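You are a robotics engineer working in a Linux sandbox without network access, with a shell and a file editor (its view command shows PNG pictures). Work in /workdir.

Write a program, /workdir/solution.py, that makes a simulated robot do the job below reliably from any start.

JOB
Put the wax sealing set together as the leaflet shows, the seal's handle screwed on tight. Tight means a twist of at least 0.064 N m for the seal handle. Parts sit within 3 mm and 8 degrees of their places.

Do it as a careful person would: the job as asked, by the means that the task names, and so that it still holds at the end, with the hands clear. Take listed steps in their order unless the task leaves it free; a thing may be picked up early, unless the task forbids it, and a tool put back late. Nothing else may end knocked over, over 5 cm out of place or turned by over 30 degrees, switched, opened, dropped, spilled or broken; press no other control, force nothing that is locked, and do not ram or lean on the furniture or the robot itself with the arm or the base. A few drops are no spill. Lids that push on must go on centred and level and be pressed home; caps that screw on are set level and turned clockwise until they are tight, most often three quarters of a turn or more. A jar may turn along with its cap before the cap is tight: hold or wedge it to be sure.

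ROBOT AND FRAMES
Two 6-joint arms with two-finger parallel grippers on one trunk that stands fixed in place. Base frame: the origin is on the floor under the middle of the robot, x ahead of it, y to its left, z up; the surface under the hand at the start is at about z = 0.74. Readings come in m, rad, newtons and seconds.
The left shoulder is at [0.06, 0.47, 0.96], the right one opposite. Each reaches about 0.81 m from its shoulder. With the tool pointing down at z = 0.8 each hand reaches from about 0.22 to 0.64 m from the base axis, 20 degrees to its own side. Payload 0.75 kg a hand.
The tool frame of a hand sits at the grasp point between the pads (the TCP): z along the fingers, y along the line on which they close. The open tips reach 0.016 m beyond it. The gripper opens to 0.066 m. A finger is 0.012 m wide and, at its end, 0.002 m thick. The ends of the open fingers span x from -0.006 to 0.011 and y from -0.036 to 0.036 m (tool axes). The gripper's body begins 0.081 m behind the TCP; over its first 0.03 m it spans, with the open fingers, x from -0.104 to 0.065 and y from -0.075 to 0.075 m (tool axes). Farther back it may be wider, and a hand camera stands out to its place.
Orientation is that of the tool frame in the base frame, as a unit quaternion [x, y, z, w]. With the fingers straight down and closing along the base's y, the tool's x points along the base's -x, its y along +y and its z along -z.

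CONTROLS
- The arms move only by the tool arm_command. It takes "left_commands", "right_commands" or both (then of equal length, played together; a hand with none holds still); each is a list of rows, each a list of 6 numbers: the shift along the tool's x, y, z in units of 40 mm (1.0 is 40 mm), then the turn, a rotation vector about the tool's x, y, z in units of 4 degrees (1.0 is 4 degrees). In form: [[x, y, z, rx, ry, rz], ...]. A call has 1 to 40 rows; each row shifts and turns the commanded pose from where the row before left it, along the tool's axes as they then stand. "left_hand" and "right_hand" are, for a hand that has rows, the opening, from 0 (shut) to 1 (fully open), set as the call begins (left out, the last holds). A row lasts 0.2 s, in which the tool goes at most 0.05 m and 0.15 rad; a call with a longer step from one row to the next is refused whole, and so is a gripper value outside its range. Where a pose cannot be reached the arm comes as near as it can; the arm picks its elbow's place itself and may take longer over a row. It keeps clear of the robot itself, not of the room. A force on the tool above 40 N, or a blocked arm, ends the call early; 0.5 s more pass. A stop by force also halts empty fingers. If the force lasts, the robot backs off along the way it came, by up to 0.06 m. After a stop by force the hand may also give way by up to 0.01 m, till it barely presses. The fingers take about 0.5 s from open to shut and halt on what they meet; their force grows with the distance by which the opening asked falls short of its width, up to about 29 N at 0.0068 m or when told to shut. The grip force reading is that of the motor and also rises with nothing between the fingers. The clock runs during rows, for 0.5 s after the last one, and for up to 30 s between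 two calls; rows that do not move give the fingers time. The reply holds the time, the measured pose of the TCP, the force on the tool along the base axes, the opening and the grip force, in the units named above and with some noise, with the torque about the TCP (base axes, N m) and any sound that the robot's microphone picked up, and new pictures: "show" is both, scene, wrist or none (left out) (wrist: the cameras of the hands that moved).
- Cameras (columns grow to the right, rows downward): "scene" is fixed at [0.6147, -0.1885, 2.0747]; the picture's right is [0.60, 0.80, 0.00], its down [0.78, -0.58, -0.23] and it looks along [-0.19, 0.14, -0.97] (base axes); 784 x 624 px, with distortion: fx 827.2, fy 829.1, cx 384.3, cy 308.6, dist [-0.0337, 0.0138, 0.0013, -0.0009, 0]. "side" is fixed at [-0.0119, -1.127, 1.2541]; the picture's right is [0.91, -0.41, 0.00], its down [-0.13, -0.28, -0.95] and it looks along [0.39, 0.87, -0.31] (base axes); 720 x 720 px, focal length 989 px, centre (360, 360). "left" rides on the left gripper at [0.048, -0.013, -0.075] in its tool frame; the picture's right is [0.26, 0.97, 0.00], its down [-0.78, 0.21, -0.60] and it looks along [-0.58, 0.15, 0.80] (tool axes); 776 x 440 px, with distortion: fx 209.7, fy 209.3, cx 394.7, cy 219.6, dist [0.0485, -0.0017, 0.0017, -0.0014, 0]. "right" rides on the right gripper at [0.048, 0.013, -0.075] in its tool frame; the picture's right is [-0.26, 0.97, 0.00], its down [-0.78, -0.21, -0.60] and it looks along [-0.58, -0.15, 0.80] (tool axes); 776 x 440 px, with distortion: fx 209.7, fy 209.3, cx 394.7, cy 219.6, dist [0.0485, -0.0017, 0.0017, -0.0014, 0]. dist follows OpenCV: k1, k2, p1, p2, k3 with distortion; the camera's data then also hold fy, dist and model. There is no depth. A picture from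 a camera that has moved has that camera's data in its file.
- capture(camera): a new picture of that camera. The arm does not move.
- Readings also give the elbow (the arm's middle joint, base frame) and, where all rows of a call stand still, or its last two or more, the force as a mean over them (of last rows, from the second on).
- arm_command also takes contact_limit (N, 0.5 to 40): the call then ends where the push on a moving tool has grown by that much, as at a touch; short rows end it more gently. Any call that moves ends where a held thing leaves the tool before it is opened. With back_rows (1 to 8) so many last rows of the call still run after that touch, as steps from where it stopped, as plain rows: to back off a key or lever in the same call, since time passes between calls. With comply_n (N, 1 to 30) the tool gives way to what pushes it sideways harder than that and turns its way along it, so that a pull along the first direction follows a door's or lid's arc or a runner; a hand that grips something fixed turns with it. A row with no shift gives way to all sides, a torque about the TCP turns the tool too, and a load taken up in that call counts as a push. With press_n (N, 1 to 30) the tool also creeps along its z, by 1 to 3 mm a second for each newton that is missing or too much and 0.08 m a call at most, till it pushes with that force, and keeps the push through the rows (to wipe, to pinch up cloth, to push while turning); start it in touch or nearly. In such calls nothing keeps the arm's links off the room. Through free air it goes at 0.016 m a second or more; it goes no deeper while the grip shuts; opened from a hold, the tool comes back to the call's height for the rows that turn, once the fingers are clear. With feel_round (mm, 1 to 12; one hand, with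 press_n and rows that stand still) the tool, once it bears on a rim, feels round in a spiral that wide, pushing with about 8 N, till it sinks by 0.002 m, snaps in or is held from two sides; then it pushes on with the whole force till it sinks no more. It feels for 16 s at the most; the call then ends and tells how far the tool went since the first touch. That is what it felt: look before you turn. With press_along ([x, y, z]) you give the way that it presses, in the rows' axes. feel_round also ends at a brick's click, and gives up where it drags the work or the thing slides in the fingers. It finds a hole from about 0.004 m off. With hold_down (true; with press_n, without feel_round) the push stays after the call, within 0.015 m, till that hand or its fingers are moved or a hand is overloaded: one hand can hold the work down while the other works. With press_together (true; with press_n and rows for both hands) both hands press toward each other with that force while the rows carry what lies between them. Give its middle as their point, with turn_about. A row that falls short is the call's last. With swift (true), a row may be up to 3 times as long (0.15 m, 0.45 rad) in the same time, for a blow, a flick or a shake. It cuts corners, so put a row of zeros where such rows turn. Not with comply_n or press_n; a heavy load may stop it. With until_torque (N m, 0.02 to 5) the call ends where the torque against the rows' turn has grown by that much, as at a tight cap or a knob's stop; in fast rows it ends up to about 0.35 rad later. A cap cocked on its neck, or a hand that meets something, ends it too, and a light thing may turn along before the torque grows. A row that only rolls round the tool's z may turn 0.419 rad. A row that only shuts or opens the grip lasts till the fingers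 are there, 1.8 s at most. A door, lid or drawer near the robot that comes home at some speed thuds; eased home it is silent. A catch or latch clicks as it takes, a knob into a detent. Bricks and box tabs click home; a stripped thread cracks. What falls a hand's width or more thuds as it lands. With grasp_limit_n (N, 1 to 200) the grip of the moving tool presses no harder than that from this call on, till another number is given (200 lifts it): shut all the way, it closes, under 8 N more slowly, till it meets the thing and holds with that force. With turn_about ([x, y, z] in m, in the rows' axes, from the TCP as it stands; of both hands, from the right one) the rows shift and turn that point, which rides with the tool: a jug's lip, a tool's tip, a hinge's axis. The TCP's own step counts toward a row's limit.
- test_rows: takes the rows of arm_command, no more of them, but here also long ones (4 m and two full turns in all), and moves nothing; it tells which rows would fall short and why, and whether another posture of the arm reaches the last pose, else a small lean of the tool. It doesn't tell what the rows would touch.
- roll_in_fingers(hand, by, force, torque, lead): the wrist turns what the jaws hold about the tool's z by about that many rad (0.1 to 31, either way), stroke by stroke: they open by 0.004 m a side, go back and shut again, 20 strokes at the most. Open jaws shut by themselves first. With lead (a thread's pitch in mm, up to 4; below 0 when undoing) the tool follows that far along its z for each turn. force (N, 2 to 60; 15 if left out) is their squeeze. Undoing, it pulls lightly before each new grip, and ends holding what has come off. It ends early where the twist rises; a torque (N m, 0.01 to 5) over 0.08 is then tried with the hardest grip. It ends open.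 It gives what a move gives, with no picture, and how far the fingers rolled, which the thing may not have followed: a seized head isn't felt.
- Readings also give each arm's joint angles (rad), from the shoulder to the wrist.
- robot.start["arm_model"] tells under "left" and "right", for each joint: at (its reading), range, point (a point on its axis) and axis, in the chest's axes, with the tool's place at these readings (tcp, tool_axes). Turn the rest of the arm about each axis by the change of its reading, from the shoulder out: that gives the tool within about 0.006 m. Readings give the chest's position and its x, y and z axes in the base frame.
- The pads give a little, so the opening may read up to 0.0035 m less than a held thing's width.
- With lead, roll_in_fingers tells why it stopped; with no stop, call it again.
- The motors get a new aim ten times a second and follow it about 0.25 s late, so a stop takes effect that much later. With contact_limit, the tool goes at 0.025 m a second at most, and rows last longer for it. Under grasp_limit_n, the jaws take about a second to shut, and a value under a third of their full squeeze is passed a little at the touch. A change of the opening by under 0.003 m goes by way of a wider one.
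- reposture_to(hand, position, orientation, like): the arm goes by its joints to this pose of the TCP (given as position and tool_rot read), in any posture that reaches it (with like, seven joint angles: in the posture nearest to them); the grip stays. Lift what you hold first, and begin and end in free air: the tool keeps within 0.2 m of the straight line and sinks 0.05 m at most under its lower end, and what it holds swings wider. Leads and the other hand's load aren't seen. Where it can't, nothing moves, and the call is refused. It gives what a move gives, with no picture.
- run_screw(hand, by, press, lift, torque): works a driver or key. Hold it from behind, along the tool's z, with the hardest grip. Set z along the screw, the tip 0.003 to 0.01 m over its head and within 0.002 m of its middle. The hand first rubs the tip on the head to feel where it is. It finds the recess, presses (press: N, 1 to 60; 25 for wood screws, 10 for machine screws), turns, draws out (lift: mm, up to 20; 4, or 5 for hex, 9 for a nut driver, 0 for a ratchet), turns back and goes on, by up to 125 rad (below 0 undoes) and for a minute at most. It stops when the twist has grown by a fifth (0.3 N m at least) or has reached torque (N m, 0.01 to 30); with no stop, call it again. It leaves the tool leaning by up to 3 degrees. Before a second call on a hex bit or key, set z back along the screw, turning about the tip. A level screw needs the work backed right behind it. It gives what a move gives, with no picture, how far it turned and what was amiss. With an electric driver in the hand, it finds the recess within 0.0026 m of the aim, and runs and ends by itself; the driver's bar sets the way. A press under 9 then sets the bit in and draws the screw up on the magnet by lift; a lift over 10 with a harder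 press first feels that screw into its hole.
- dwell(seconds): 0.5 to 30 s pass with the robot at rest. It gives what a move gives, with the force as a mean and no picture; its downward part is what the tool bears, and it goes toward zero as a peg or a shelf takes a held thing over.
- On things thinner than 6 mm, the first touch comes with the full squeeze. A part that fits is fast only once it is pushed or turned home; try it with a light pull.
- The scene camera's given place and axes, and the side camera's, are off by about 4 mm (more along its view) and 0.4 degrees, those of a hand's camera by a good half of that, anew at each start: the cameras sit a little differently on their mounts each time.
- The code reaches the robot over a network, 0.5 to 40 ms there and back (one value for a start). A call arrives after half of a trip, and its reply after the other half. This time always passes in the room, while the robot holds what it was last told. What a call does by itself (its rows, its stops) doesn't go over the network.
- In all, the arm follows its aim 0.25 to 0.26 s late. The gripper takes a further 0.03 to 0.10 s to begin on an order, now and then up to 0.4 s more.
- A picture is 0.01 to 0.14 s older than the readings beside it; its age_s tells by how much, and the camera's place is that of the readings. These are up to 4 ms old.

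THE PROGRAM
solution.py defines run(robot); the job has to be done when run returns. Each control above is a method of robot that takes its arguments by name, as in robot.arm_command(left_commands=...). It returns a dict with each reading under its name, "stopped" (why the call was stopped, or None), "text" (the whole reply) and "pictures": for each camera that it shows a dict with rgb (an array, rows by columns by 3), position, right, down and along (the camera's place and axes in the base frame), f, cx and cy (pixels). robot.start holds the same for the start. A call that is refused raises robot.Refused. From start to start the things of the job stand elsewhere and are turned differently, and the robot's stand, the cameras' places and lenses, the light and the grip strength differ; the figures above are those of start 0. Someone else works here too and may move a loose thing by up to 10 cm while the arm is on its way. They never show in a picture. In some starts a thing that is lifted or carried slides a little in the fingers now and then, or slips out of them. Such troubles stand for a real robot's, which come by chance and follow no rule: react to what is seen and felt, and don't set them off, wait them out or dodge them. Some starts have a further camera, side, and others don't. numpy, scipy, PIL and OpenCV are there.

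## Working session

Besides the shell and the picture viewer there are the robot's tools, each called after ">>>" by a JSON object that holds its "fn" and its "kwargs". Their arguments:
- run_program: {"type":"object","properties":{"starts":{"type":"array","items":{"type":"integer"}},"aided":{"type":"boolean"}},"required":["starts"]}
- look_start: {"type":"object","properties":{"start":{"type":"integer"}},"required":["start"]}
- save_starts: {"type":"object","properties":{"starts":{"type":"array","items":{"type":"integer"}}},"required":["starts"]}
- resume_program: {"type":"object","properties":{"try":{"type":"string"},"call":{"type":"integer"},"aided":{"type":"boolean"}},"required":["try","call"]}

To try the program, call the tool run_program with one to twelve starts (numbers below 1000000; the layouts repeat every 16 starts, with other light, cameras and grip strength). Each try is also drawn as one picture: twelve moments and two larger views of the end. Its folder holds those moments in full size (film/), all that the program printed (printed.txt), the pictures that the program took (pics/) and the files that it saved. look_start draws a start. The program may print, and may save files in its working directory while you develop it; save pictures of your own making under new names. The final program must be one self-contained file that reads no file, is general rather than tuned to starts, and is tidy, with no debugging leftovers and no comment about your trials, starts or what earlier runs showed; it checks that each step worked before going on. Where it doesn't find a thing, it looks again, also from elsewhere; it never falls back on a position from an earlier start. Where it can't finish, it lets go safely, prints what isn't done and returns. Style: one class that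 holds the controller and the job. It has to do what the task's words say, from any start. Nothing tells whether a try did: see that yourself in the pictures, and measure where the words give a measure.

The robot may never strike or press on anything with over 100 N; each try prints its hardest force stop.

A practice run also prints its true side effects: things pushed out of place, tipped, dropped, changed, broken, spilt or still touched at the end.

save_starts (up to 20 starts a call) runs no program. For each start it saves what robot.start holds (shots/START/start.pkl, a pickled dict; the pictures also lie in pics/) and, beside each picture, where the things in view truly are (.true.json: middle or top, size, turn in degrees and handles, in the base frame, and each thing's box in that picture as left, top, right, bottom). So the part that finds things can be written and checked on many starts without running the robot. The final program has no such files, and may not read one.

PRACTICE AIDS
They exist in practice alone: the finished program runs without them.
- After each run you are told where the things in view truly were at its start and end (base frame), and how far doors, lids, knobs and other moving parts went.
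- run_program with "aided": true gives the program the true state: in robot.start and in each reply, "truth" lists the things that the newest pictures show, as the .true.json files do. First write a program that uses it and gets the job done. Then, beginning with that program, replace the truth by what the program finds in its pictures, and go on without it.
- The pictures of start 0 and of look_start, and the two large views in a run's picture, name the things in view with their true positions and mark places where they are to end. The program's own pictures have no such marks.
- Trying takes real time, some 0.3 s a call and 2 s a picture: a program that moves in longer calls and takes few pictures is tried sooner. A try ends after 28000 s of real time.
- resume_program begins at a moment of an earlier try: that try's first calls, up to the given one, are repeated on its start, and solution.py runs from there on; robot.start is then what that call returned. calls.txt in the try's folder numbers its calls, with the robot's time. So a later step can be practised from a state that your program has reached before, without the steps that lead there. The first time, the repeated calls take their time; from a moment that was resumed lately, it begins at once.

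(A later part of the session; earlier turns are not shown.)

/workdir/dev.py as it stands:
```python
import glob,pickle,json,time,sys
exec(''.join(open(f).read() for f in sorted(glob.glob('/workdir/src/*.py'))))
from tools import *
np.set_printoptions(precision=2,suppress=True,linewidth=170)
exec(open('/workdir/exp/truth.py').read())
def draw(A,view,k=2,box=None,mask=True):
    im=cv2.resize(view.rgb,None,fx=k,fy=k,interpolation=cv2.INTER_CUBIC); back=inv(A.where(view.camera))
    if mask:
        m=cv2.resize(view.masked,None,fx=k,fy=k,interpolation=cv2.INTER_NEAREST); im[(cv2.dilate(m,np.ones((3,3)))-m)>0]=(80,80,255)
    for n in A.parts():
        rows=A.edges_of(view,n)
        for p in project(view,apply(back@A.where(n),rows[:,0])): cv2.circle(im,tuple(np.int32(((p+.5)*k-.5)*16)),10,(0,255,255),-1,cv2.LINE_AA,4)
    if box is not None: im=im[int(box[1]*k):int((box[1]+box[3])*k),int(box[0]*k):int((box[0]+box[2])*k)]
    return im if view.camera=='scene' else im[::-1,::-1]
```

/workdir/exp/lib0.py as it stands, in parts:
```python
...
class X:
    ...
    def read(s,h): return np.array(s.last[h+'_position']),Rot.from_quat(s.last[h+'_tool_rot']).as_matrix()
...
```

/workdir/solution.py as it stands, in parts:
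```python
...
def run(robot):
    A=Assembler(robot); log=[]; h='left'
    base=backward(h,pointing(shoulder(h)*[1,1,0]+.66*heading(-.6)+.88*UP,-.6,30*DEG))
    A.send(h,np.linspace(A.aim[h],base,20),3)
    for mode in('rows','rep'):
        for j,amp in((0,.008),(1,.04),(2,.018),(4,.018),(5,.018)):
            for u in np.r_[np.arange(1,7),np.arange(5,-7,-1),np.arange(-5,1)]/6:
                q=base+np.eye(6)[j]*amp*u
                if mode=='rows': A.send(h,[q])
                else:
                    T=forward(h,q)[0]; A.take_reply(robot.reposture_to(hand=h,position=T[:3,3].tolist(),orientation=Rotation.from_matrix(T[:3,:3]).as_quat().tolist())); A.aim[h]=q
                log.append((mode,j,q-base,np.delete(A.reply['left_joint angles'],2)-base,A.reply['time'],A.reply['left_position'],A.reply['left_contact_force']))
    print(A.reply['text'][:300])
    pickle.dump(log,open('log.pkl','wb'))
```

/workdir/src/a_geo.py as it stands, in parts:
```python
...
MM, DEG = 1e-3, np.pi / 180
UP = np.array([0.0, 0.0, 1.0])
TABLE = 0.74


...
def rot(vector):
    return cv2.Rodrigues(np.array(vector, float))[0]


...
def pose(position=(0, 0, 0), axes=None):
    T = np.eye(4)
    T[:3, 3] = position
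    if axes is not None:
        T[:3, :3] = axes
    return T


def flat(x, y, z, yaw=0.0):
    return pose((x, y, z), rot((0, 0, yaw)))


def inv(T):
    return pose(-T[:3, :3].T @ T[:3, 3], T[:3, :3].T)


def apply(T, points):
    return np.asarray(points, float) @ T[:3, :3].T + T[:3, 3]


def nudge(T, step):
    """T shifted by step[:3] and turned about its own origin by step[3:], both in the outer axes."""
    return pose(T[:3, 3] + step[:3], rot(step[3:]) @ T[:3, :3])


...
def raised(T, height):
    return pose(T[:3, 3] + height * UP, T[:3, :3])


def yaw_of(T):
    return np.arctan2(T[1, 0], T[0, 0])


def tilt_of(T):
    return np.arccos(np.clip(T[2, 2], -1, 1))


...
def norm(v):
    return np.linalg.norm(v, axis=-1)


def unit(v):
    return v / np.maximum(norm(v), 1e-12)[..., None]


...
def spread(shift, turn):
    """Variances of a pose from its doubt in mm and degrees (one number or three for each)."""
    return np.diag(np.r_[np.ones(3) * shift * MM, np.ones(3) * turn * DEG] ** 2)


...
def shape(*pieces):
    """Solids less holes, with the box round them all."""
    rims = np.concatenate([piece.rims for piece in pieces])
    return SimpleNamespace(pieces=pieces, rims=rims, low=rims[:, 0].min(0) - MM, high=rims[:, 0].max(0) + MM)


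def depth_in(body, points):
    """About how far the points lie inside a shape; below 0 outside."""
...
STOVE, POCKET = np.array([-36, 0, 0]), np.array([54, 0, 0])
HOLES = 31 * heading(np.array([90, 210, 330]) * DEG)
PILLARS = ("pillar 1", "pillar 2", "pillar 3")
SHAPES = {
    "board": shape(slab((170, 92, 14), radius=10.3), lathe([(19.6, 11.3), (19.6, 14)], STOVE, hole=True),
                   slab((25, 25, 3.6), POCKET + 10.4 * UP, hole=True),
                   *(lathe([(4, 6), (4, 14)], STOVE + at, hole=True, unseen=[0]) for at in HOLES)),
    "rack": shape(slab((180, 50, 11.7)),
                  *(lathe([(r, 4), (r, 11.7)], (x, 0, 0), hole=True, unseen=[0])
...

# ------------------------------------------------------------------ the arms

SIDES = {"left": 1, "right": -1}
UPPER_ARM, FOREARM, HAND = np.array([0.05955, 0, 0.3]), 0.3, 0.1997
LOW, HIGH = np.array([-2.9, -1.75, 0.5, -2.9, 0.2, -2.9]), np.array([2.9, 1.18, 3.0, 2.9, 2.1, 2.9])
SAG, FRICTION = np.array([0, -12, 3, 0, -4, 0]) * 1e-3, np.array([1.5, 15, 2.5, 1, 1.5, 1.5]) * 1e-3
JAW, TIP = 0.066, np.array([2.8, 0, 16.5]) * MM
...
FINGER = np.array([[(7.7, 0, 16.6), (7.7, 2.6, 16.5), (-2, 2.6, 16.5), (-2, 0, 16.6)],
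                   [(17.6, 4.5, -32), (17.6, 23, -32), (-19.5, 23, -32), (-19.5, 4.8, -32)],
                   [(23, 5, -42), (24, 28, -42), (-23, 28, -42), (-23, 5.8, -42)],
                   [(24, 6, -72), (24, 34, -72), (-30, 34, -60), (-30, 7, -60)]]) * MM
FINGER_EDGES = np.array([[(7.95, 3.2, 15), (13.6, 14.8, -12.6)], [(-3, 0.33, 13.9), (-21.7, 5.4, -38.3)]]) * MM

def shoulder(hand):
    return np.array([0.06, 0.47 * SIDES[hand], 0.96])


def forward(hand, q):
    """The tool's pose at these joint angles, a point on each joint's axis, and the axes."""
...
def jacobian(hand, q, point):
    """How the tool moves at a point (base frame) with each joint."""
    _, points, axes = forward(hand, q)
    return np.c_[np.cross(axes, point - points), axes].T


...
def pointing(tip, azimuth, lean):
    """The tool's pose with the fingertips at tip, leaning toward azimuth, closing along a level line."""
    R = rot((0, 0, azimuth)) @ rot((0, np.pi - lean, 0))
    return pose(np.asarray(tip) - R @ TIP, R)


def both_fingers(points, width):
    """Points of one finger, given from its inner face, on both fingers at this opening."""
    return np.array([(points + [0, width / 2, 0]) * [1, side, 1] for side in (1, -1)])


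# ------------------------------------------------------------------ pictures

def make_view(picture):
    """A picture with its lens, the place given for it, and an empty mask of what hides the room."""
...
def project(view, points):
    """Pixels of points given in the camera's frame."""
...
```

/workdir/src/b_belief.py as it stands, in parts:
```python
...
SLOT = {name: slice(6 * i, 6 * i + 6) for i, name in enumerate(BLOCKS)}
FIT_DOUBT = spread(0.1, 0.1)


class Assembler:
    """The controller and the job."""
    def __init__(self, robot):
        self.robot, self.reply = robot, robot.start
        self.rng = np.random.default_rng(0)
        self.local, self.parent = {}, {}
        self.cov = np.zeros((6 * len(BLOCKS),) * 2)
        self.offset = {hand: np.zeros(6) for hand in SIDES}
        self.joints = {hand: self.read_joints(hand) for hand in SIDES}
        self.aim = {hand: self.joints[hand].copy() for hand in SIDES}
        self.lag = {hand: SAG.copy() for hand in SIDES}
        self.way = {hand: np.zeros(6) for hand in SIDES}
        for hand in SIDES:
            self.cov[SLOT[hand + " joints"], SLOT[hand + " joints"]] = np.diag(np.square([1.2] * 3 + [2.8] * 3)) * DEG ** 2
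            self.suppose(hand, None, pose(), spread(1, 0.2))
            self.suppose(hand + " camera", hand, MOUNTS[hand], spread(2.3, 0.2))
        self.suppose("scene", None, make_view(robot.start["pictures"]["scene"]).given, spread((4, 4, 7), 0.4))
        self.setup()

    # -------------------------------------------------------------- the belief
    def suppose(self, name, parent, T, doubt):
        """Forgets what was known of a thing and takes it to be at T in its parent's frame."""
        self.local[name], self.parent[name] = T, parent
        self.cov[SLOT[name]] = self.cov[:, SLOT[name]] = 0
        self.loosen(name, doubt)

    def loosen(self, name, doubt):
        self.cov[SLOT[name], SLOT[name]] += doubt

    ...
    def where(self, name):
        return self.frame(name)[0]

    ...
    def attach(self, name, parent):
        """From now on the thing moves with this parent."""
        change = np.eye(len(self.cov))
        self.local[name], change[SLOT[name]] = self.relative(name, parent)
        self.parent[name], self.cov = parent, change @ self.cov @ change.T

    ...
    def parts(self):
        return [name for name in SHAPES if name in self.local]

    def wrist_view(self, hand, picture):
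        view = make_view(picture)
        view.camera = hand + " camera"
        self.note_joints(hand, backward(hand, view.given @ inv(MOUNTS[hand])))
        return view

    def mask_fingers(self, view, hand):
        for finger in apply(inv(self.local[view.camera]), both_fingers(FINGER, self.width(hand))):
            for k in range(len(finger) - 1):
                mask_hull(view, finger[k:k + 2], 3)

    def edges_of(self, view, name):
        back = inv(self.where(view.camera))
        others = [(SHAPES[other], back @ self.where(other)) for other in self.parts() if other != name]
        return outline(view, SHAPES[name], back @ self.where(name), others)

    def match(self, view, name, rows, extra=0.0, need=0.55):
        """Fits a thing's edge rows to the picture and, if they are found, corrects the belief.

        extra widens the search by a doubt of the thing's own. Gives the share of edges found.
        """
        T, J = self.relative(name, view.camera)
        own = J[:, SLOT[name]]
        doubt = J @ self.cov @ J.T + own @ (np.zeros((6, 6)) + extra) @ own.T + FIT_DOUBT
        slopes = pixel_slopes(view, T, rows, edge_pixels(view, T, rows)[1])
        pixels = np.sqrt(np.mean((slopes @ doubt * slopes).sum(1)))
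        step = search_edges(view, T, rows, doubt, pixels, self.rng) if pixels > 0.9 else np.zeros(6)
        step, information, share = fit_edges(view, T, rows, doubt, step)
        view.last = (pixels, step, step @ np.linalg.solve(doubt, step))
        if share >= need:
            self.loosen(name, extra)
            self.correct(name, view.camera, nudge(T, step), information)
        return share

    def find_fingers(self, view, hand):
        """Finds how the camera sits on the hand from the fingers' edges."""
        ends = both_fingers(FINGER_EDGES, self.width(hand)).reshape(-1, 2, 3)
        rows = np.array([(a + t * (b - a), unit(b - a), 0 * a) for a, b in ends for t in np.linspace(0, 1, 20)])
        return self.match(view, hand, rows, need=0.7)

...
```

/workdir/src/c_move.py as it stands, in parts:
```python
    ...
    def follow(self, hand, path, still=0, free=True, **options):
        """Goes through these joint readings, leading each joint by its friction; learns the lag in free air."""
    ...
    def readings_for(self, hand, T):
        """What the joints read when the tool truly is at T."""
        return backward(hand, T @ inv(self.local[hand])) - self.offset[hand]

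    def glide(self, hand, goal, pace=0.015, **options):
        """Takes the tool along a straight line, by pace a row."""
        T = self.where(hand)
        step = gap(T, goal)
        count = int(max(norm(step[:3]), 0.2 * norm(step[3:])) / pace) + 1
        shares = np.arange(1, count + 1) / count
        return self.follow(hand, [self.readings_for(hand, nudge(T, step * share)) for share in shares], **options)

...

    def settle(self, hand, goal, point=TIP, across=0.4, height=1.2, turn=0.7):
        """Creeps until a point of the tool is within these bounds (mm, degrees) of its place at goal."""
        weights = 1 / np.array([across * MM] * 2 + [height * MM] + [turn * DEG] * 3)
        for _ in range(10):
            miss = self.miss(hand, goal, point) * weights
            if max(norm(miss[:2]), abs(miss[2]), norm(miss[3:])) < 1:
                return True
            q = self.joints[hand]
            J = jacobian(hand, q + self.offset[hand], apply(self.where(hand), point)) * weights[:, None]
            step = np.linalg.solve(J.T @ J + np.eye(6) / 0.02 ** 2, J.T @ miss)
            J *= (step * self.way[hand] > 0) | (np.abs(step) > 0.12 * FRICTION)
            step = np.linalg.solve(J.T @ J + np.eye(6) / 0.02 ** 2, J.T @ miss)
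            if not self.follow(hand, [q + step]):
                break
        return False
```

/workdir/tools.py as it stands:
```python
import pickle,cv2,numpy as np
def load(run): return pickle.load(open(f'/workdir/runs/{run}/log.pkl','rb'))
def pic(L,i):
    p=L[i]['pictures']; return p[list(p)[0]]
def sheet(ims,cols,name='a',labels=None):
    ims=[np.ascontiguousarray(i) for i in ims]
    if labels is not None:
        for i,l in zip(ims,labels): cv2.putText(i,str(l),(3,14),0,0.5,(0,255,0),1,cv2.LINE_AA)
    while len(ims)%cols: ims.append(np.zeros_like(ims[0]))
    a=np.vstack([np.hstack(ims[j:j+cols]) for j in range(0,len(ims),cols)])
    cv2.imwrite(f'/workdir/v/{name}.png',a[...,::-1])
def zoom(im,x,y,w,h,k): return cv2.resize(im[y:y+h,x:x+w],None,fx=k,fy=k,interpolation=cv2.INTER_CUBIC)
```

View /workdir/v/a.png

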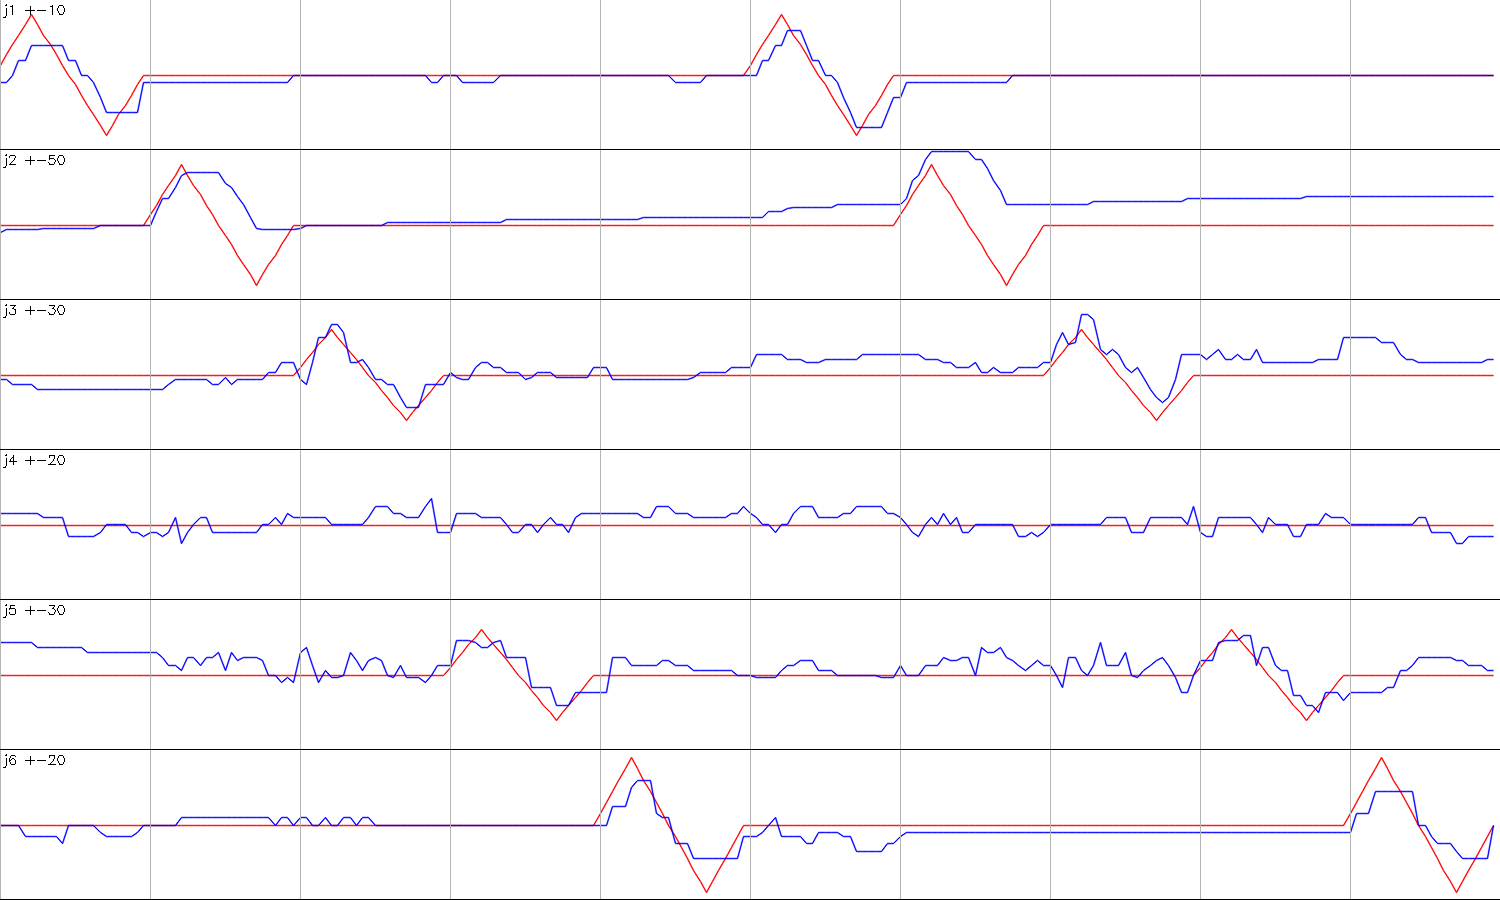

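```bash
cd /workdir; python - <<'E'
s=open('/workdir/src/c_move.py').read()
a=s.index("    def settle(")
s=s[:a]+'''    def creep(self, hand, miss, point, free=True):
        """One small step by miss at a point of the tool, sparing the shoulder a reversal where it can."""
        weights = 1 / np.array([0.3 * MM] * 2 + [1.5 * MM] + [0.5 * DEG] * 3)
        q = self.joints[hand]
        J = jacobian(hand, q + self.offset[hand], apply(self.where(hand), point)) * weights[:, None]
        for _ in range(2):
            step = np.linalg.solve(J.T @ J + np.eye(6) / 0.02 ** 2, J.T @ (miss * weights))
            J = J * ((step * self.way[hand] > 0) | (np.abs(step) > 0.3 * FRICTION))
        return self.follow(hand, [q + step], free=free)

    def settle(self, hand, goal, point=TIP, across=0.6, height=2.0, turn=1.0):
        """Creeps until a point of the tool is within these bounds (mm, degrees) of its place at goal."""
        for _ in range(8):
            miss = self.miss(hand, goal, point)
            if norm(miss[:2]) < across * MM and abs(miss[2]) < height * MM and norm(miss[3:]) < turn * DEG:
                return True
            if not self.creep(hand, 0.7 * miss, point):
                break
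        return False

    def grip(self, hand, width, force=200):
        """Opens or shuts the fingers to a width and gives the width that they come to."""
        self.send(hand, [], 4, grasp_limit_n=force, **{hand + "_hand": float(np.clip(width / JAW, 0, 1))})
        return self.width(hand)

    def look(self, hand):
        """Takes a picture with a hand's camera into the belief; gives the share of edges found of each part."""
        view = self.wrist_view(hand, self.robot.capture(camera=hand)["pictures"][hand])
        if hand not in self.calibrated and self.find_fingers(view, hand) >= 0.7:
            self.calibrated.add(hand)
        self.mask_fingers(view, hand)
        self.view = view
        return self.take_in(view)

    # -------------------------------------------------------------- keeping clear

    def held(self, hand):
        return next((name for name in self.parts() if self.parent[name] == hand), None)

    def obstacles(self, *without):
        """Points on everything that stands on the table."""
        return np.concatenate([self.clutter] + [apply(self.where(name), SHAPES[name].skin) for name in self.parts()
                                                if name not in without and self.parent[name] not in SIDES])

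    def room(self, T, width, obstacles):
        """How far the hand at T keeps from the obstacles, the table and the leaflet, beyond a margin."""
        corners = np.concatenate([both_fingers(FINGER, width).reshape(-1, 3), HOUSING.reshape(-1, 3)])
        points = apply(T, corners)
        behind = (self.leaflet - points[:, 0]) * np.cos(LEAFLET_LEAN) + (points[:, 2] - TABLE) * np.sin(LEAFLET_LEAN)
        room = np.min(np.minimum(points[:, 2] - TABLE, behind - 4 * MM) - 0.06 * norm(corners - TIP))
        near = apply(inv(T), obstacles[norm(obstacles - T[:3, 3]) < 0.2])
        return min(room, np.min(-depth_in_hand(near, width) - 0.06 * norm(near - TIP), initial=1.0))

    def travel(self, hand, goal, width=None):
        """Goes up, over and down to goal, as low as is safe for the hand and what it holds."""
        name, obstacles = self.held(hand), self.obstacles()
        start, wide = self.where(hand), max(self.width(hand), width or 0)

        def clear(q):
            T = forward(hand, q + self.offset[hand])[0]
            room = self.room(T, wide, obstacles)
            if name:
                U = T @ self.local[name]
                room = min(room, apply(U, SHAPES[name].skin)[:, 2].min() - TABLE - 0.01,
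                           -depth_in(SHAPES[name], apply(inv(U), obstacles)).max())
            return room

        least = min(0.016, clear(self.readings_for(hand, goal)) - 0.002, clear(self.joints[hand]) - 0.002)
        for level in np.arange(min(start[2, 3], goal[2, 3]), TABLE + 0.25, 0.012):
            ends = [self.within_reach(hand, raised(T, max(0, level - T[2, 3]))) for T in (start, goal)]
            count = int(np.max(np.abs(ends[1] - ends[0]) / [0.04, 0.04, 0.08, 0.1, 0.1, 0.13])) + 2
            path = np.linspace(*ends, count)
            if min(map(clear, path)) > max(least, 0.016 if level < TABLE + 0.12 else 0):
                break
        if level > start[2, 3] + 0.003 and not self.follow(hand, np.linspace(self.joints[hand], path[0], 4)[1:]):
            return False
        opening = {} if width is None else {hand + "_hand": min(width / JAW, 1.0)}
        ease = np.sin(np.linspace(0, np.pi / 2, int(1.3 * count) + 1)[1:]) ** 2
        return (self.follow(hand, path[0] + ease[:, None] * (path[-1] - path[0]), 1, **opening)
                and (level < goal[2, 3] + 0.003 or self.glide(hand, goal, still=1)))

    def within_reach(self, hand, T):
        """The joint readings for T, drawn in toward the shoulder if the arm would be stretched."""
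        out = (T[:3, 3] - HAND * T[:3, 2] - shoulder(hand)) * [1, 1, 0]
        for _ in range(30):
            q = self.readings_for(hand, T)
            if q[2] >= LOW[2] - 0.05:
                break
            T = nudge(T, np.r_[-0.002 * unit(out), 0, 0, 0])
        return q

    def strain(self, hand, T):
        """How awkward a pose is for an arm; infinite out of reach."""
        q = self.readings_for(hand, T)
        if (q < LOW).any() or (q > HIGH).any():
            return np.inf
        return (2 * max(0, 1 - q[2]) ** 2 + 3 * max(0, 0.6 - q[4]) ** 2 + 0.25 * q[3] ** 2 + 0.06 * q[5] ** 2
                + 1.5 * (np.pi - tilt_of(T)) ** 2)

    def park(self, hand):
        goal = pointing((0.26, 0.45 * SIDES[hand], 1.0), -0.1 * SIDES[hand], 0)
        if norm(self.where(hand)[:3, 3] - goal[:3, 3]) > 0.06:
            self.travel(hand, goal)

    def look_at(self, hand, point, distance=0.1, swing=0.0):
        """Looks at a point from about that far beyond the fingertips."""
        self.park(OTHER[hand])
        azimuth = np.arctan2(*(point - shoulder(hand))[1::-1]) + swing
        obstacles = self.obstacles()
        for away, lean in product((distance, distance + 0.04, distance + 0.08), np.arange(5, 60, 5) * DEG):
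            T = pointing(point, azimuth, lean) @ pose((-0.02, 0, -away))
            if self.strain(hand, T) < np.inf and self.room(T, JAW, obstacles) > 0.02:
                self.travel(hand, T, None if self.held(hand) else JAW)
                return self.look(hand)
        return {}
'''
open('/workdir/src/c_move.py','w').write(s)
s=open('/workdir/src/a_geo.py').read()
s=s.replace('''    """Solids less holes, with the box round them all."""
    rims = np.concatenate([piece.rims for piece in pieces])
    return SimpleNamespace(pieces=pieces, rims=rims, low=rims[:, 0].min(0) - MM, high=rims[:, 0].max(0) + MM)
''','''    """Solids less holes, with the box round them all and points on their skin."""
    rims = np.concatenate([piece.rims for piece in pieces])
    body = SimpleNamespace(pieces=pieces, rims=rims, low=rims[:, 0].min(0) - MM, high=rims[:, 0].max(0) + MM)
    top = np.array(list(product(*(np.arange(body.low[k], body.high[k], 5 * MM) for k in (0, 1)), [body.high[2] - MM])))
    body.skin = np.concatenate([rims[::4, 0], top[depth_in(body, top) > -0.5 * MM]])
    return body
''')
s=s.replace('''SIDES = {"left": 1, "right": -1}''','''SIDES, OTHER = {"left": 1, "right": -1}, {"left": "right", "right": "left"}''')
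s=s.replace('''FINGER_EDGES =''','''HOUSING = np.array([list(product(x, y, z)) for x, y, z in [
    ((-30, 30), (-75, 75), (-130, -72)), ((30, 65), (-36, 36), (-120, -72)), ((-112, -30), (-32, 32), (-145, -81))]]) * MM
FINGER_EDGES =''')
s=s.replace('''

# ------------------------------------------------------------------ pictures''','''

def depth_in_hand(points, width):
    """About how far points (tool frame) lie inside the hand; below 0 outside."""
    x, y, z = points[:, 0], np.abs(points[:, 1]) - width / 2, points[:, 2]
    front, back, inner, outer = (np.interp(-z, -FINGER[:, 0, 2], FINGER[:, corner, axis])
                                 for corner, axis in ((0, 0), (2, 0), (0, 1), (1, 1)))
    depths = [np.min([front - x, x - back, y - inner, 0.9 * (outer - y), FINGER[0, 0, 2] - z], 0)]
    return np.max(depths + [np.minimum(points - box[0], box[-1] - points).min(1) for box in HOUSING], 0)


# ------------------------------------------------------------------ pictures''')
s=s.replace('''TABLE = 0.74
''','''TABLE, LEAFLET_LEAN = 0.74, 26 * DEG
''')
s=s.replace('''

# ------------------------------------------------------------------ the arms''','''


def part(seat, turns, entry, pinch, width, azimuths, rolls=(0,), opening=20):
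    """How a part is handled (mm, degrees).

    seat: its place on the board; turns: by how much it may be turned there; entry: how far over its seat
    it first meets the work; pinch, width: where the fingertips take it and how wide it is there;
    azimuths, rolls: the ways the hand may face and roll; opening: the play between the open fingers and it.
    """
    seats = [flat(*np.array(seat[:3], float) * MM, (seat[3] + turn) * DEG) for turn in range(0, 360, turns)]
    return SimpleNamespace(seats=seats, round=turns < 30, entry=entry * MM, pinch=pinch, width=width * MM,
                           azimuths=np.array(azimuths) * DEG, rolls=np.array(rolls) * DEG,
                           opening=min((width + opening) * MM, 0.066))


ANY = range(0, 360, 15)
PARTS = {
    "tealight": part((-36, 0, 11.3, 0), 15, 2.7, [(0, 0, 8)], 37.5, ANY),
    **{name: part((*(STOVE + at)[:2], 7, 0), 15, 7, [(0, 0, 32)], 12, ANY) for name, at in zip(PILLARS, HOLES)},
    "ring": part((-36, 0, 56, 0), 120, 7, [(0, -29.5, 4), (0, 29.5, 4)], 25, ANY, opening=18),
    "spoon": part((-36, 0, 66.7, -35), 360, 13, [(-62, 0, 0)], 11.8, (0, 180), range(-30, 31, 10)),
    "head": part((54, 0, 10.4, 0), 90, 3.6, [(0, 0, 8)], 24, (0, 90, 180, 270)),
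    "handle": part((54, 0, 22.4, 0), 15, 8.6, [(0, 0, 47)], 23.5, ANY),
}


# ------------------------------------------------------------------ the arms''')
open('/workdir/src/a_geo.py','w').write(s)
s=open('/workdir/src/b_belief.py').read()
s=s.replace('''        self.setup()
''','''        self.calibrated, self.view = set(), None
        self.clutter, self.leaflet = np.zeros((0, 3)), 0.59
''')
open('/workdir/src/b_belief.py','w').write(s)
E
cat > src/d_hand.py <<'E'

    # -------------------------------------------------------------- taking and putting

    def grasps(self, name):
        """The poses of the tool, in the part's frame, in which it may take the part."""
        kind = PARTS[name]
        for pinch, azimuth, lean, roll in product(kind.pinch, kind.azimuths, np.arange(0, 46, 5) * DEG, kind.rolls):
            if name == "spoon":
                tip = np.array([62, 0, -1]) * MM
            else:
                tip = rot((0, 0, azimuth)) @ pinch * MM + UP * 3 * MM * np.sin(lean)
            yield pointing(tip, azimuth, lean) @ pose(TIP) @ pose(axes=rot((roll, 0, 0))) @ pose(-TIP)

    def plan(self, name, start, ends, hands=SIDES):
        """The best hand, grasp and index of an end for taking a part from start to one of the ends."""
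        kind, options = PARTS[name], []
        obstacles = self.obstacles(name)
        for hand, grasp in product(hands, self.grasps(name)):
            taking = self.strain(hand, start @ grasp)
            if taking < np.inf:
                options += [(taking + putting, hand, grasp, index) for index, end in enumerate(ends)
                            if (putting := self.strain(hand, end @ grasp)) < np.inf]
        best, rooms = SimpleNamespace(cost=np.inf), {}

        def cramp(T, width):
            key = (np.round(T, 3) + 0).tobytes(), width
            if key not in rooms:
                rooms[key] = self.room(T, width, obstacles)
            return np.inf if rooms[key] < -1.5 * MM else max(0, 1 - rooms[key] / (2 * MM)) ** 2

        for cost, hand, grasp, index in sorted(options, key=lambda option: option[0]):
            if cost >= best.cost:
                break
            cost += cramp(start @ grasp, kind.opening)
            if cost < best.cost:
                cost += cramp(ends[index] @ grasp, kind.width + RELEASE)
            if cost < best.cost:
                best = SimpleNamespace(cost=cost, hand=hand, grasp=grasp, index=index)
        return best

    def take(self, name, hand, grasp):
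        """Picks a part up; gives whether the hand holds it."""
        kind = PARTS[name]
        self.park(OTHER[hand])
        over = SHAPES[name].high[2] - apply(grasp, TIP)[2]
        self.travel(hand, raised(self.where(name) @ grasp, over + 0.03), JAW)
        if self.look(hand).get(name, 0) < FOUND:
            return False
        self.glide(hand, raised(self.where(name) @ grasp, over + 0.008), still=1, **{hand + "_hand": kind.opening / JAW})
        if self.look(hand).get(name, 0) < FOUND:
            return False
        self.glide(hand, raised(self.where(name) @ grasp, 0.004), 0.006)
        self.look(hand)
        self.settle(hand, self.where(name) @ grasp, across=0.8, height=1.3)
        self.look(hand)
        self.attach(name, hand)
        width = self.grip(hand, 0)
        self.local[name][1, 3] -= apply(self.local[name] @ grasp, TIP)[1]
        self.loosen(name, spread(0.7, 1.5))
        self.look(hand)
        self.glide(hand, raised(self.where(hand), 0.025), 0.006)
        self.loosen(name, spread(0.7, 2))
        return self.look(hand).get(name, 0) >= FOUND and abs(width - kind.width) < 0.005

    def lower(self, name, hand, parent, seat, entry):
        """Brings a held part down to its seat in the parent's frame; gives how far above the seat it stops."""
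        def goal(height=0.0):
            return raised(self.where(parent) @ seat, height) @ inv(self.local[name])

        def look():
            self.loosen(name, spread(0.1, 0.2))
            return self.look(hand)

        self.travel(hand, goal(entry + 0.02))
        self.loosen(name, spread(0.5, 1.5))
        look()
        self.glide(hand, goal(entry + 0.008), 0.005)
        look()
        point = self.local[name][:3, 3]
        self.settle(hand, goal(entry + 0.003), point)
        look()
        for _ in range(10):
            miss = self.miss(hand, goal(), point)
            height = -miss[2]
            if height < entry - 1.5 * MM:
                break
            miss[2] = -2 * MM if norm(miss[:2]) < 0.6 * MM else min(0, entry + 2 * MM - height)
            miss[:2] *= 0.7
            self.creep(hand, miss, point)
        look()
        for _ in range(5):
            miss = self.miss(hand, goal(-2 * MM), point)
            self.creep(hand, 0.7 * miss, point)
        look()
        return -self.miss(hand, goal(), point)[2]

    def let_go(self, name, hand, parent):
        self.attach(name, parent)
        self.grip(hand, self.width(hand) + RELEASE)
        self.lag[hand] = SAG.copy()
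        self.loosen(name, spread(1, 2))
        self.glide(hand, raised(self.where(hand), 0.04), 0.008, still=1)
        return self.look(hand)
E
python - <<'E'
s=open('/workdir/src/b_belief.py').read()
s=s.replace('''FIT_DOUBT = spread(0.1, 0.1)
''','''FIT_DOUBT, FOUND, RELEASE = spread(0.1, 0.1), 0.55, 0.014
''').replace('need=0.55','need=FOUND')
open('/workdir/src/b_belief.py','w').write(s)
E
cat > exp/log.py <<'E'


# ---- development logging
import pickle,functools,time,copy
np.set_printoptions(precision=1,suppress=True,linewidth=200)
LOG=open('log.txt','w'); DEPTH=[0]; NP=[0]; CALLS=[0]; REC=[]
def say(*a): print(' '*DEPTH[0]+' '.join(map(str,a)),file=LOG,flush=True)
def mmdeg(g): return np.array(g)*([1e3]*3+[57.3]*3)
def short(a):
    if isinstance(a,np.ndarray) and a.shape==(4,4): return str(a[:3,3]*1e3)
    if isinstance(a,np.ndarray): return str(a*1e3) if a.size<7 else '..'
    if isinstance(a,float): return f'{a:.4g}'
    if isinstance(a,dict): return ' '.join(f'{k}={short(v)}' for k,v in a.items())
    if isinstance(a,SimpleNamespace): return short(vars(a))
    if isinstance(a,(list,tuple)): return '..' if len(a)>3 else ','.join(map(short,a))
    return str(a)
def traced(name):
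    f=getattr(Assembler,name,None)
    if f is None: return
    def g(s,*a,**k):
        say(f'>{name}',*map(short,a),short(k),f'#{CALLS[0]}'); DEPTH[0]+=1
        try: r=f(s,*a,**k)
        finally: DEPTH[0]-=1
        say(f'<{name}',short(r)); return r
    setattr(Assembler,name,g)
def overlay(A,view,k=2):
    im=cv2.resize(view.rgb,None,fx=k,fy=k,interpolation=cv2.INTER_CUBIC); back=inv(A.where(view.camera))
    for n in A.parts():
        for p in project(view,apply(back@A.where(n),A.edges_of(view,n)[::2,0])): cv2.circle(im,tuple(np.int32(((p+.5)*k-.5)*16)),12,(0,255,255),-1,cv2.LINE_AA,4)
    return im if view.camera=='scene' else im[::-1,::-1]
class Spy:
    def __init__(s,r): s.r=r; s.start=r.start; s.truth=None
    def __getattr__(s,n):
        def f(**k):
            rep=getattr(s.r,n)(**k); CALLS[0]+=1
            if rep.get('truth'): s.truth=rep['truth']
            if rep.get('pictures'): s.picture=list(rep['pictures'].values())[0]
            if rep.get('stopped'): say('STOPPED',rep['stopped'])
            for l in rep['text'].split('\n'):
                if l.strip() and not l.startswith(('time','left_','right_','chest','truth')) and n!='capture': say('TEXT',l[:300])
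            return rep
        return f
_take_in=Assembler.take_in; _match=Assembler.match; _send=Assembler.send
def match(s,view,name,rows,*a,**k):
    r=_match(s,view,name,rows,*a,**k); view.notes=getattr(view,'notes',[])+[f'{name[:2]}{name[-1] if name[-1].isdigit() else ""}/{len(rows)}:{r:.2f}'+(f'!{view.last[2]:.0f}' if view.last[2]>12 else '')]; return r
def take_in(s,view,*a,**k):
    NP[0]+=1; state={k:copy.deepcopy(v) for k,v in vars(s).items() if k not in('robot','view','reply')}; state['reply']={k:v for k,v in s.reply.items() if k!='pictures'}
    pickle.dump((state,{k:(cv2.imencode('.png',v)[1] if k in('rgb','masked') else v) for k,v in vars(view).items() if k not in('tones','maps')}),open(f'p{NP[0]:03d}.pkl','wb'))
    r=_take_in(s,view,*a,**k); cv2.imwrite(f'p{NP[0]:03d}.jpg',overlay(s,view)[...,::-1],[1,88])
    say(f'P{NP[0]} #{CALLS[0]}',' '.join(getattr(view,'notes',[])))
    h=view.camera.split()[0]; n=s.held(h) if h in SIDES else None
    if n:
        T=s.where(n); B=inv(s.where('board'))@T; say('  held',n,'in hand',s.local[n][:3,3]*1e3,'axis',np.degrees(s.local[n][:2,2]),'sd',mmdeg(np.sqrt(np.diag(s.cov)[SLOT[n]])),'on board',B[:3,3]*1e3,np.degrees(B[:2,2]),f'{np.degrees(yaw_of(B)):.1f}')
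        tr=getattr(s.robot,'truth',None)
        if tr and 'board' in (W:=world(tr,True)):
            c=[inv(W['board'][0])@t[0]@pose((0,0,0)) for m,t in W.items() if m[:4]==n[:4]]
            mid=apply(B,MID.get(n[:4],[0,0,0])); c=sorted(zip(c,[t[1] for m,t in W.items() if m[:4]==n[:4]]),key=lambda t:norm(t[0][:3,3]-mid))
            if c: say('  truth-belief',(c[0][0][:3,3]+[0,0,.007]-mid)*1e3,'tilt',c[0][1],f'yaw {np.degrees(yaw_of(c[0][0])):.0f}')
    return r
MID={'teal':[0,0,.0075],'pill':[0,0,.028],'ring':[0,0,.005],'spoo':[.0395,0,-.003],'head':[0,0,.0105],'hand':[0,0,.033]}
def send(s,hand,aims,*a,**k):
    r=_send(s,hand,aims,*a,**k); R=s.reply
    REC.append((CALLS[0],hand,s.aim[hand].copy(),s.joints[hand].copy(),{k:v for k,v in R.items() if k.startswith(hand)})); return r
_creep=Assembler.creep
def creep(s,hand,miss,point,*a,**k):
    p=apply(s.where(hand),point); r=_creep(s,hand,miss,point,*a,**k); R=s.reply
    say('c',miss[:3]*1e3,'went',(apply(s.where(hand),point)-p)*1e3,'e',(s.aim[hand]-s.joints[hand])*1e3,'F',np.array(R[hand+'_contact_force'])); return r
Assembler.match=match; Assembler.take_in=take_in; Assembler.send=send; Assembler.creep=creep
for n in 'plan take lower let_go grip settle look_at press screw relay survey fit_part refind stroke seated anchor'.split(): traced(n)
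E
cat > exp/truth.py <<'E'

NAMES={'sealing set board':'board','tealight':'tealight','stove pillar':'pillar','stove ring':'ring','melting spoon':'spoon','square seal head':'head','seal handle':'handle','pillar rack':'rack'}
def world(truth,raw=False):
    W={}; k=0
    for t in truth:
        n=NAMES.get(t['name'])
        if not n: continue
        T=flat(*t['centre'][:2],t['foot_top_z'][0],np.radians(t['yaw']))
        if n=='spoon': T[2,3]=0.755; T=T@pose((-0.0395,0,0))@pose(axes=rot((0,6.5*DEG,0)))
        if n=='pillar': k+=1; n=f'pillar {k}'; T[2,3]=.7447
        W[n]=(flat(*t['centre'],np.radians(t['yaw'])),t['tilt']) if raw else T
    return W
def seed(A,truth,noise=0,rng=None):
    for n,T in world(truth).items():
        if noise: T=nudge(T,rng.normal(size=6)*[noise*MM,noise*MM,0,0,0,noise*DEG])
        A.suppose(n,None,T,spread((2.5,2.5,.4 if n=='spoon' or n in PILLARS else .05),(1,1,3) if n=='spoon' else (.5,.5,1) if n in PILLARS else (.02,.02,3)))
E
cat > exp/e6.py <<'E'

def run(robot):
    robot=Spy(robot); A=Assembler(robot)
    try:
        for h in SIDES: A.park(h)
        seed(A,robot.capture(camera='scene')['truth']); A.leaflet=.62
        for h in('right','left'): A.look_at(h,(A.where('board')[:3,3]+A.where('rack')[:3,3])/2,.13); A.look_at(h,A.where('board')[:3,3])
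        for name in('tealight',*PILLARS,'ring','spoon','head'):
            k=PARTS[name]; p=A.plan(name,A.where(name),[A.where('board')@s for s in k.seats])
            if p.cost==np.inf: continue
            say('lean',180-np.degrees(tilt_of(p.grasp)))
            if not A.take(name,p.hand,p.grasp): break
            A.lower(name,p.hand,'board',k.seats[p.index],k.entry); A.let_go(name,p.hand,'board')
            say('on board',A.local[name][:3,3]*1e3,np.degrees(A.local[name][:2,2]),'board',A.where('board')[:3,3]*1e3)
    finally: pickle.dump(REC,open('log.pkl','wb'))
E
cat > mk.sh <<'E'
#!/bin/sh
cd /workdir; cat src/*.py exp/truth.py exp/log.py "$@" > solution.py; python -m py_compile solution.py
E
chmod +x mk.sh; ./mk.sh exp/e6.py
```

```text
(no output)
```

>>> {"fn": "run_program", "kwargs": {"starts": [1], "aided": true}}

```text
start 1: the program crashed; ended at 0 s after 0 calls; force stops 0; side effects: none; picture: runs/009_start1/film.png
truly, at the start (base frame, m): sealing set board middle [0.516, -0.025, 0.747], turned -90.0 degrees; tealight middle [0.474, 0.135, 0.747], turned -58.0 degrees; stove pillar middle [0.384, 0.191, 0.773], turned -81.0 degrees; stove pillar middle [0.391, 0.146, 0.773], turned -81.0 degrees; stove pillar middle [0.398, 0.1, 0.773], turned -81.0 degrees; stove ring middle [0.525, -0.198, 0.745], turned -72.0 degrees; melting spoon middle [0.358, -0.158, 0.748], turned -80.0 degrees; square seal head middle [0.429, -0.224, 0.75], turned 173.0 degrees; seal handle middle [0.33, -0.021, 0.773], turned 37.0 degrees; pillar rack middle [0.394, 0.123, 0.746], turned -81.0 degrees; daisy washi roll middle [0.379, -0.454, 0.747], turned -90.0 degrees; maple washi roll middle [0.306, -0.454, 0.755], turned -90.0 degrees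; letter-m type block middle [0.426, 0.33, 0.752], turned -87.0 degrees; starry washi roll middle [0.452, -0.454, 0.747], turned -90.0 degrees; sealing set leaflet middle [0.695, -0.025, 0.873], turned -90.0 degrees; letter-u type block middle [0.511, 0.335, 0.752], turned -94.0 degrees
truly, at the end (base frame, m): sealing set board middle [0.516, -0.025, 0.747], turned -90.0 degrees; tealight middle [0.474, 0.135, 0.747], turned -58.0 degrees; stove pillar middle [0.384, 0.191, 0.773], turned -81.0 degrees; stove pillar middle [0.391, 0.146, 0.773], turned -81.0 degrees; stove pillar middle [0.398, 0.1, 0.773], turned -81.0 degrees; stove ring middle [0.525, -0.198, 0.745], turned -72.0 degrees; melting spoon middle [0.358, -0.158, 0.748], turned -80.0 degrees; square seal head middle [0.429, -0.224, 0.75], turned 173.0 degrees; seal handle middle [0.33, -0.021, 0.773], turned 37.0 degrees; pillar rack middle [0.394, 0.123, 0.746], turned -81.0 degrees; daisy washi roll middle [0.379, -0.454, 0.747], turned -90.0 degrees; maple washi roll middle [0.306, -0.454, 0.755], turned -90.0 degrees; letter-m type block middle [0.426, 0.33, 0.752], turned -87.0 degrees; starry washi roll middle [0.452, -0.454, 0.747], turned -90.0 degrees; sealing set leaflet middle [0.695, -0.025, 0.873], turned -90.0 degrees; letter-u type block middle [0.511, 0.335, 0.752], turned -94.0 degrees
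Traceback (most recent call last):
  File "solution.py", line 1006, in run
    for h in SIDES: A.park(h)
                    ~~~~~~^^^
  File "solution.py", line 801, in park
    self.travel(hand, goal)
    ~~~~~~~~~~~^^^^^^^^^^^^
  File "solution.py", line 773, in travel
    if level > start[2, 3] + 0.003 and not self.follow(hand, np.linspace(self.joints[hand], path[0], 4)[1:]):
       ^^^^^
UnboundLocalError: cannot access local variable 'level' where it is not associated with a value
```

```bash
cd /workdir; wc runs/009_start1/log.txt; head -120 runs/009_start1/log.txt | cut -c1-190
```

```text
0 0 0 runs/009_start1/log.txt
```

```bash
cd /workdir; export OMP_NUM_THREADS=1 OPENBLAS_NUM_THREADS=1; sed -i 's/for level in np.arange(min(start\[2, 3\], goal\[2, 3\]), TABLE + 0.25, 0.012):/for level in min(start[2, 3], goal[2, 3]) + np.arange(0, 0.2, 0.012):/' src/c_move.py
cat > t6.py <<'E'
from dev import *
for s in range(16):
    d=pickle.load(open(f'shots/{s}/start.pkl','rb')); tr=json.load(open(f'shots/{s}/pics/000_scene.true.json'))['things']
    for f in('left','right','side'):
        try: tr+=[t for t in json.load(open(f'shots/{s}/pics/000_{f}.true.json'))['things'] if t['centre'] not in [u['centre'] for u in tr]]
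        except FileNotFoundError: pass
    A=Assembler(SimpleNamespace(start=d)); seed(A,tr); A.leaflet=[t['centre'][0]-.068 for t in tr if t['name']=='sealing set leaflet'][0]; out=[]; t0=time.time()
    for name,k in PARTS.items():
        if name not in A.local: out.append(name[:2]+':??'); continue
        ends=[A.where('board')@x for x in k.seats]; p=A.plan(name,A.where(name),ends)
        out.append(name[:2]+':'+(f'{p.hand[0]}{180-np.degrees(tilt_of(p.grasp)):.0f}/{p.cost:.1f}' if p.cost<np.inf else 'NONE'))
        A.suppose(name,'board',k.seats[0],spread(1,1))
    print(s,f'{A.leaflet:.3f}',A.where('board')[:2,3]*1e3,round(np.degrees(yaw_of(A.where('board')))),' '.join(out),f'{time.time()-t0:.1f}s')
E
python t6.py; ./mk.sh exp/e6.py
```

```text
Traceback (most recent call last):
  File "/workdir/t6.py", line 7, in <module>
    A=Assembler(SimpleNamespace(start=d)); seed(A,tr); A.leaflet=[t['centre'][0]-.068 for t in tr if t['name']=='sealing set leaflet'][0]; out=[]; t0=time.time()
                                                                 ~~~~~~~~~~~~~~~~~~~~~~~~~~~~~~~~~~~~~~~~~~~~~~~~~~~~~~~~~~~~~~~~~~~~~^^^
IndexError: list index out of range
```

>>> {"fn": "run_program", "kwargs": {"starts": [1], "aided": true}}

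```text
start 1: the program crashed; ended at 13 s after 3 calls; force stops 0; side effects: none; picture: runs/010_start1/film.png
truly, at the start (base frame, m): sealing set board middle [0.516, -0.025, 0.747], turned -90.0 degrees; tealight middle [0.474, 0.135, 0.747], turned -58.0 degrees; stove pillar middle [0.384, 0.191, 0.773], turned -81.0 degrees; stove pillar middle [0.391, 0.146, 0.773], turned -81.0 degrees; stove pillar middle [0.398, 0.1, 0.773], turned -81.0 degrees; stove ring middle [0.525, -0.198, 0.745], turned -72.0 degrees; melting spoon middle [0.358, -0.158, 0.748], turned -80.0 degrees; square seal head middle [0.429, -0.224, 0.75], turned 173.0 degrees; seal handle middle [0.33, -0.021, 0.773], turned 37.0 degrees; pillar rack middle [0.394, 0.123, 0.746], turned -81.0 degrees; daisy washi roll middle [0.379, -0.454, 0.747], turned -90.0 degrees; maple washi roll middle [0.306, -0.454, 0.755], turned -90.0 degrees; letter-m type block middle [0.426, 0.33, 0.752], turned -87.0 degrees; starry washi roll middle [0.452, -0.454, 0.747], turned -90.0 degrees; sealing set leaflet middle [0.695, -0.025, 0.873], turned -90.0 degrees; letter-u type block middle [0.511, 0.335, 0.752], turned -94.0 degrees
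truly, at the end (base frame, m): sealing set board middle [0.516, -0.025, 0.747], turned -90.0 degrees; tealight middle [0.474, 0.135, 0.747], turned -58.0 degrees; stove pillar middle [0.384, 0.191, 0.773], turned -81.0 degrees; stove pillar middle [0.391, 0.146, 0.773], turned -81.0 degrees; stove pillar middle [0.398, 0.1, 0.773], turned -81.0 degrees; stove ring middle [0.525, -0.198, 0.745], turned -72.0 degrees; melting spoon middle [0.358, -0.158, 0.748], turned -80.0 degrees; square seal head middle [0.429, -0.224, 0.75], turned 173.0 degrees; seal handle middle [0.33, -0.021, 0.773], turned 37.0 degrees; maple washi roll middle [0.306, -0.454, 0.755], turned -90.0 degrees; spotted washi roll middle [0.306, -0.527, 0.747], turned -90.0 degrees; letter-w type block middle [0.376, 0.483, 0.752], turned -86.0 degrees; daisy washi roll middle [0.379, -0.454, 0.747], turned -90.0 degrees; locking wedge middle [0.361, 0.55, 0.75], turned -10.0 degrees; maple washi roll middle [0.379, -0.527, 0.747], turned -90.0 degrees; letter-t type block middle [0.411, 0.41, 0.752], turned -85.0 degrees
Traceback (most recent call last):
  File "solution.py", line 1008, in run
    for h in('right','left'): A.look_at(h,(A.where('board')[:3,3]+A.where('rack')[:3,3])/2,.13); A.look_at(h,A.where('board')[:3,3])
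                                                                  ~~~~~~~^^^^^^^^
  File "solution.py", line 537, in where
    return self.frame(name)[0]
           ~~~~~~~~~~^^^^^^
  File "solution.py", line 531, in frame
    outer, J = self.frame(self.parent[name])
                          ~~~~~~~~~~~^^^^^^
KeyError: 'rack'
```

```bash
cd /workdir; wc runs/010_start1/log.txt; head -120 runs/010_start1/log.txt | cut -c1-170
```

```text
  2  26 139 runs/010_start1/log.txt
TEXT left joints allow a turn about the tool's z of: [2.967, -2.967]
TEXT right joints allow a turn about the tool's z of: [2.967, -2.967]
```

```bash
cd /workdir; export OMP_NUM_THREADS=1 OPENBLAS_NUM_THREADS=1; sed -i "s/seed(A,robot.capture(camera='scene')\['truth'\])/seed(A,robot.start['truth'])/" exp/e6.py; sed -i "s/if t\['name'\]=='sealing set leaflet'\]\[0\]/if t['name']=='sealing set leaflet'].__add__([A.where('board')[0,3]+.075])[0]/" t6.py; sed -i "s/'chest','truth'))/'chest','truth','left joints allow','right joints allow'))/" exp/log.py; python t6.py; ./mk.sh exp/e6.py
```

```text
0 0.590 [515.   5.] -78 te:l15/0.2 pi:l15/0.4 pi:l5/0.1 pi:l15/0.3 ri:r25/1.1 sp:r10/0.6 he:r25/1.2 ha:r15/0.3 9.5s
1 0.627 [516. -25.] -90 te:l20/0.5 pi:l25/1.0 pi:l10/0.2 pi:l20/0.6 ri:r20/0.6 sp:r10/0.4 he:r10/0.3 ha:r10/0.1 11.7s
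2 0.584 [509. -31.] -87 te:l20/0.4 pi:l20/0.9 pi:l10/0.2 pi:r15/0.2 ri:r20/0.5 sp:r5/0.2 he:r10/0.2 ha:l35/1.9 8.6s
3 0.556 [481. -12.] -91 te:l10/0.2 pi:l15/0.4 pi:l5/0.0 pi:l15/0.2 ri:r20/0.6 sp:r5/0.3 he:r10/0.1 ha:l25/1.2 9.4s
4 0.610 [535. -53.] -90 te:l25/1.1 pi:l35/1.6 pi:l20/0.5 pi:r20/0.4 ri:r20/0.6 sp:r5/0.3 he:r10/0.3 ha:r10/0.2 10.0s
5 0.566 [491. -31.] -86 te:NONE pi:l20/0.7 pi:l10/0.1 pi:r20/0.4 ri:r15/0.4 sp:r5/0.2 he:r35/5.4 ha:l35/1.5 8.1s
6 0.599 [ 524. -127.] -81 te:NONE pi:r15/0.2 pi:r10/0.1 pi:r5/0.0 ri:r5/0.1 sp:r0/0.1 he:NONE ha:r25/0.9 8.0s
7 0.617 [520.   3.] -90 te:l15/0.3 pi:l20/0.6 pi:l10/0.1 pi:l15/0.4 ri:r25/1.2 sp:r10/0.7 he:r15/0.5 ha:l30/1.5 10.0s
8 0.565 [ 490. -105.] -106 te:l30/1.4 pi:r10/0.2 pi:r10/0.2 pi:r0/0.0 ri:r5/0.1 sp:r0/0.1 he:r30/1.6 ha:NONE 10.6s
9 0.617 [542. 114.] 96 te:l15/0.2 pi:l10/0.1 pi:l20/0.6 pi:l15/0.2 ri:r40/2.2 sp:NONE he:NONE ha:l15/0.3 9.9s
10 0.576 [501.   7.] 98 te:l25/0.8 pi:l20/0.6 pi:r25/0.6 pi:r20/0.5 ri:r15/0.2 sp:r30/1.3 he:l5/0.3 ha:l15/0.2 12.5s
11 0.629 [513.  -9.] 93 te:l30/1.2 pi:l25/0.9 pi:r25/0.7 pi:r20/0.5 ri:r10/0.2 sp:r30/1.3 he:NONE ha:l15/0.2 11.1s
12 0.677 [551.  59.] -107 te:l15/0.3 pi:l20/0.6 pi:l10/0.1 pi:l15/0.2 ri:NONE sp:r30/1.7 he:NONE ha:l20/0.8 10.1s
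13 0.658 [583.  18.] -90 te:l25/0.7 pi:l30/1.3 pi:l15/0.4 pi:l25/0.8 ri:r45/3.4 sp:r25/1.4 he:NONE ha:l40/2.1 8.1s
14 0.643 [568.  -5.] -94 te:l25/0.8 pi:l30/1.4 pi:l20/0.4 pi:l25/0.8 ri:r35/1.8 sp:r20/0.9 he:r25/1.3 ha:l40/2.2 8.3s
15 0.581 [506. -60.] -84 te:l20/0.7 pi:r20/0.5 pi:l15/0.3 pi:r10/0.1 ri:r15/0.3 sp:r0/0.1 he:NONE ha:r5/0.0 11.3s
```

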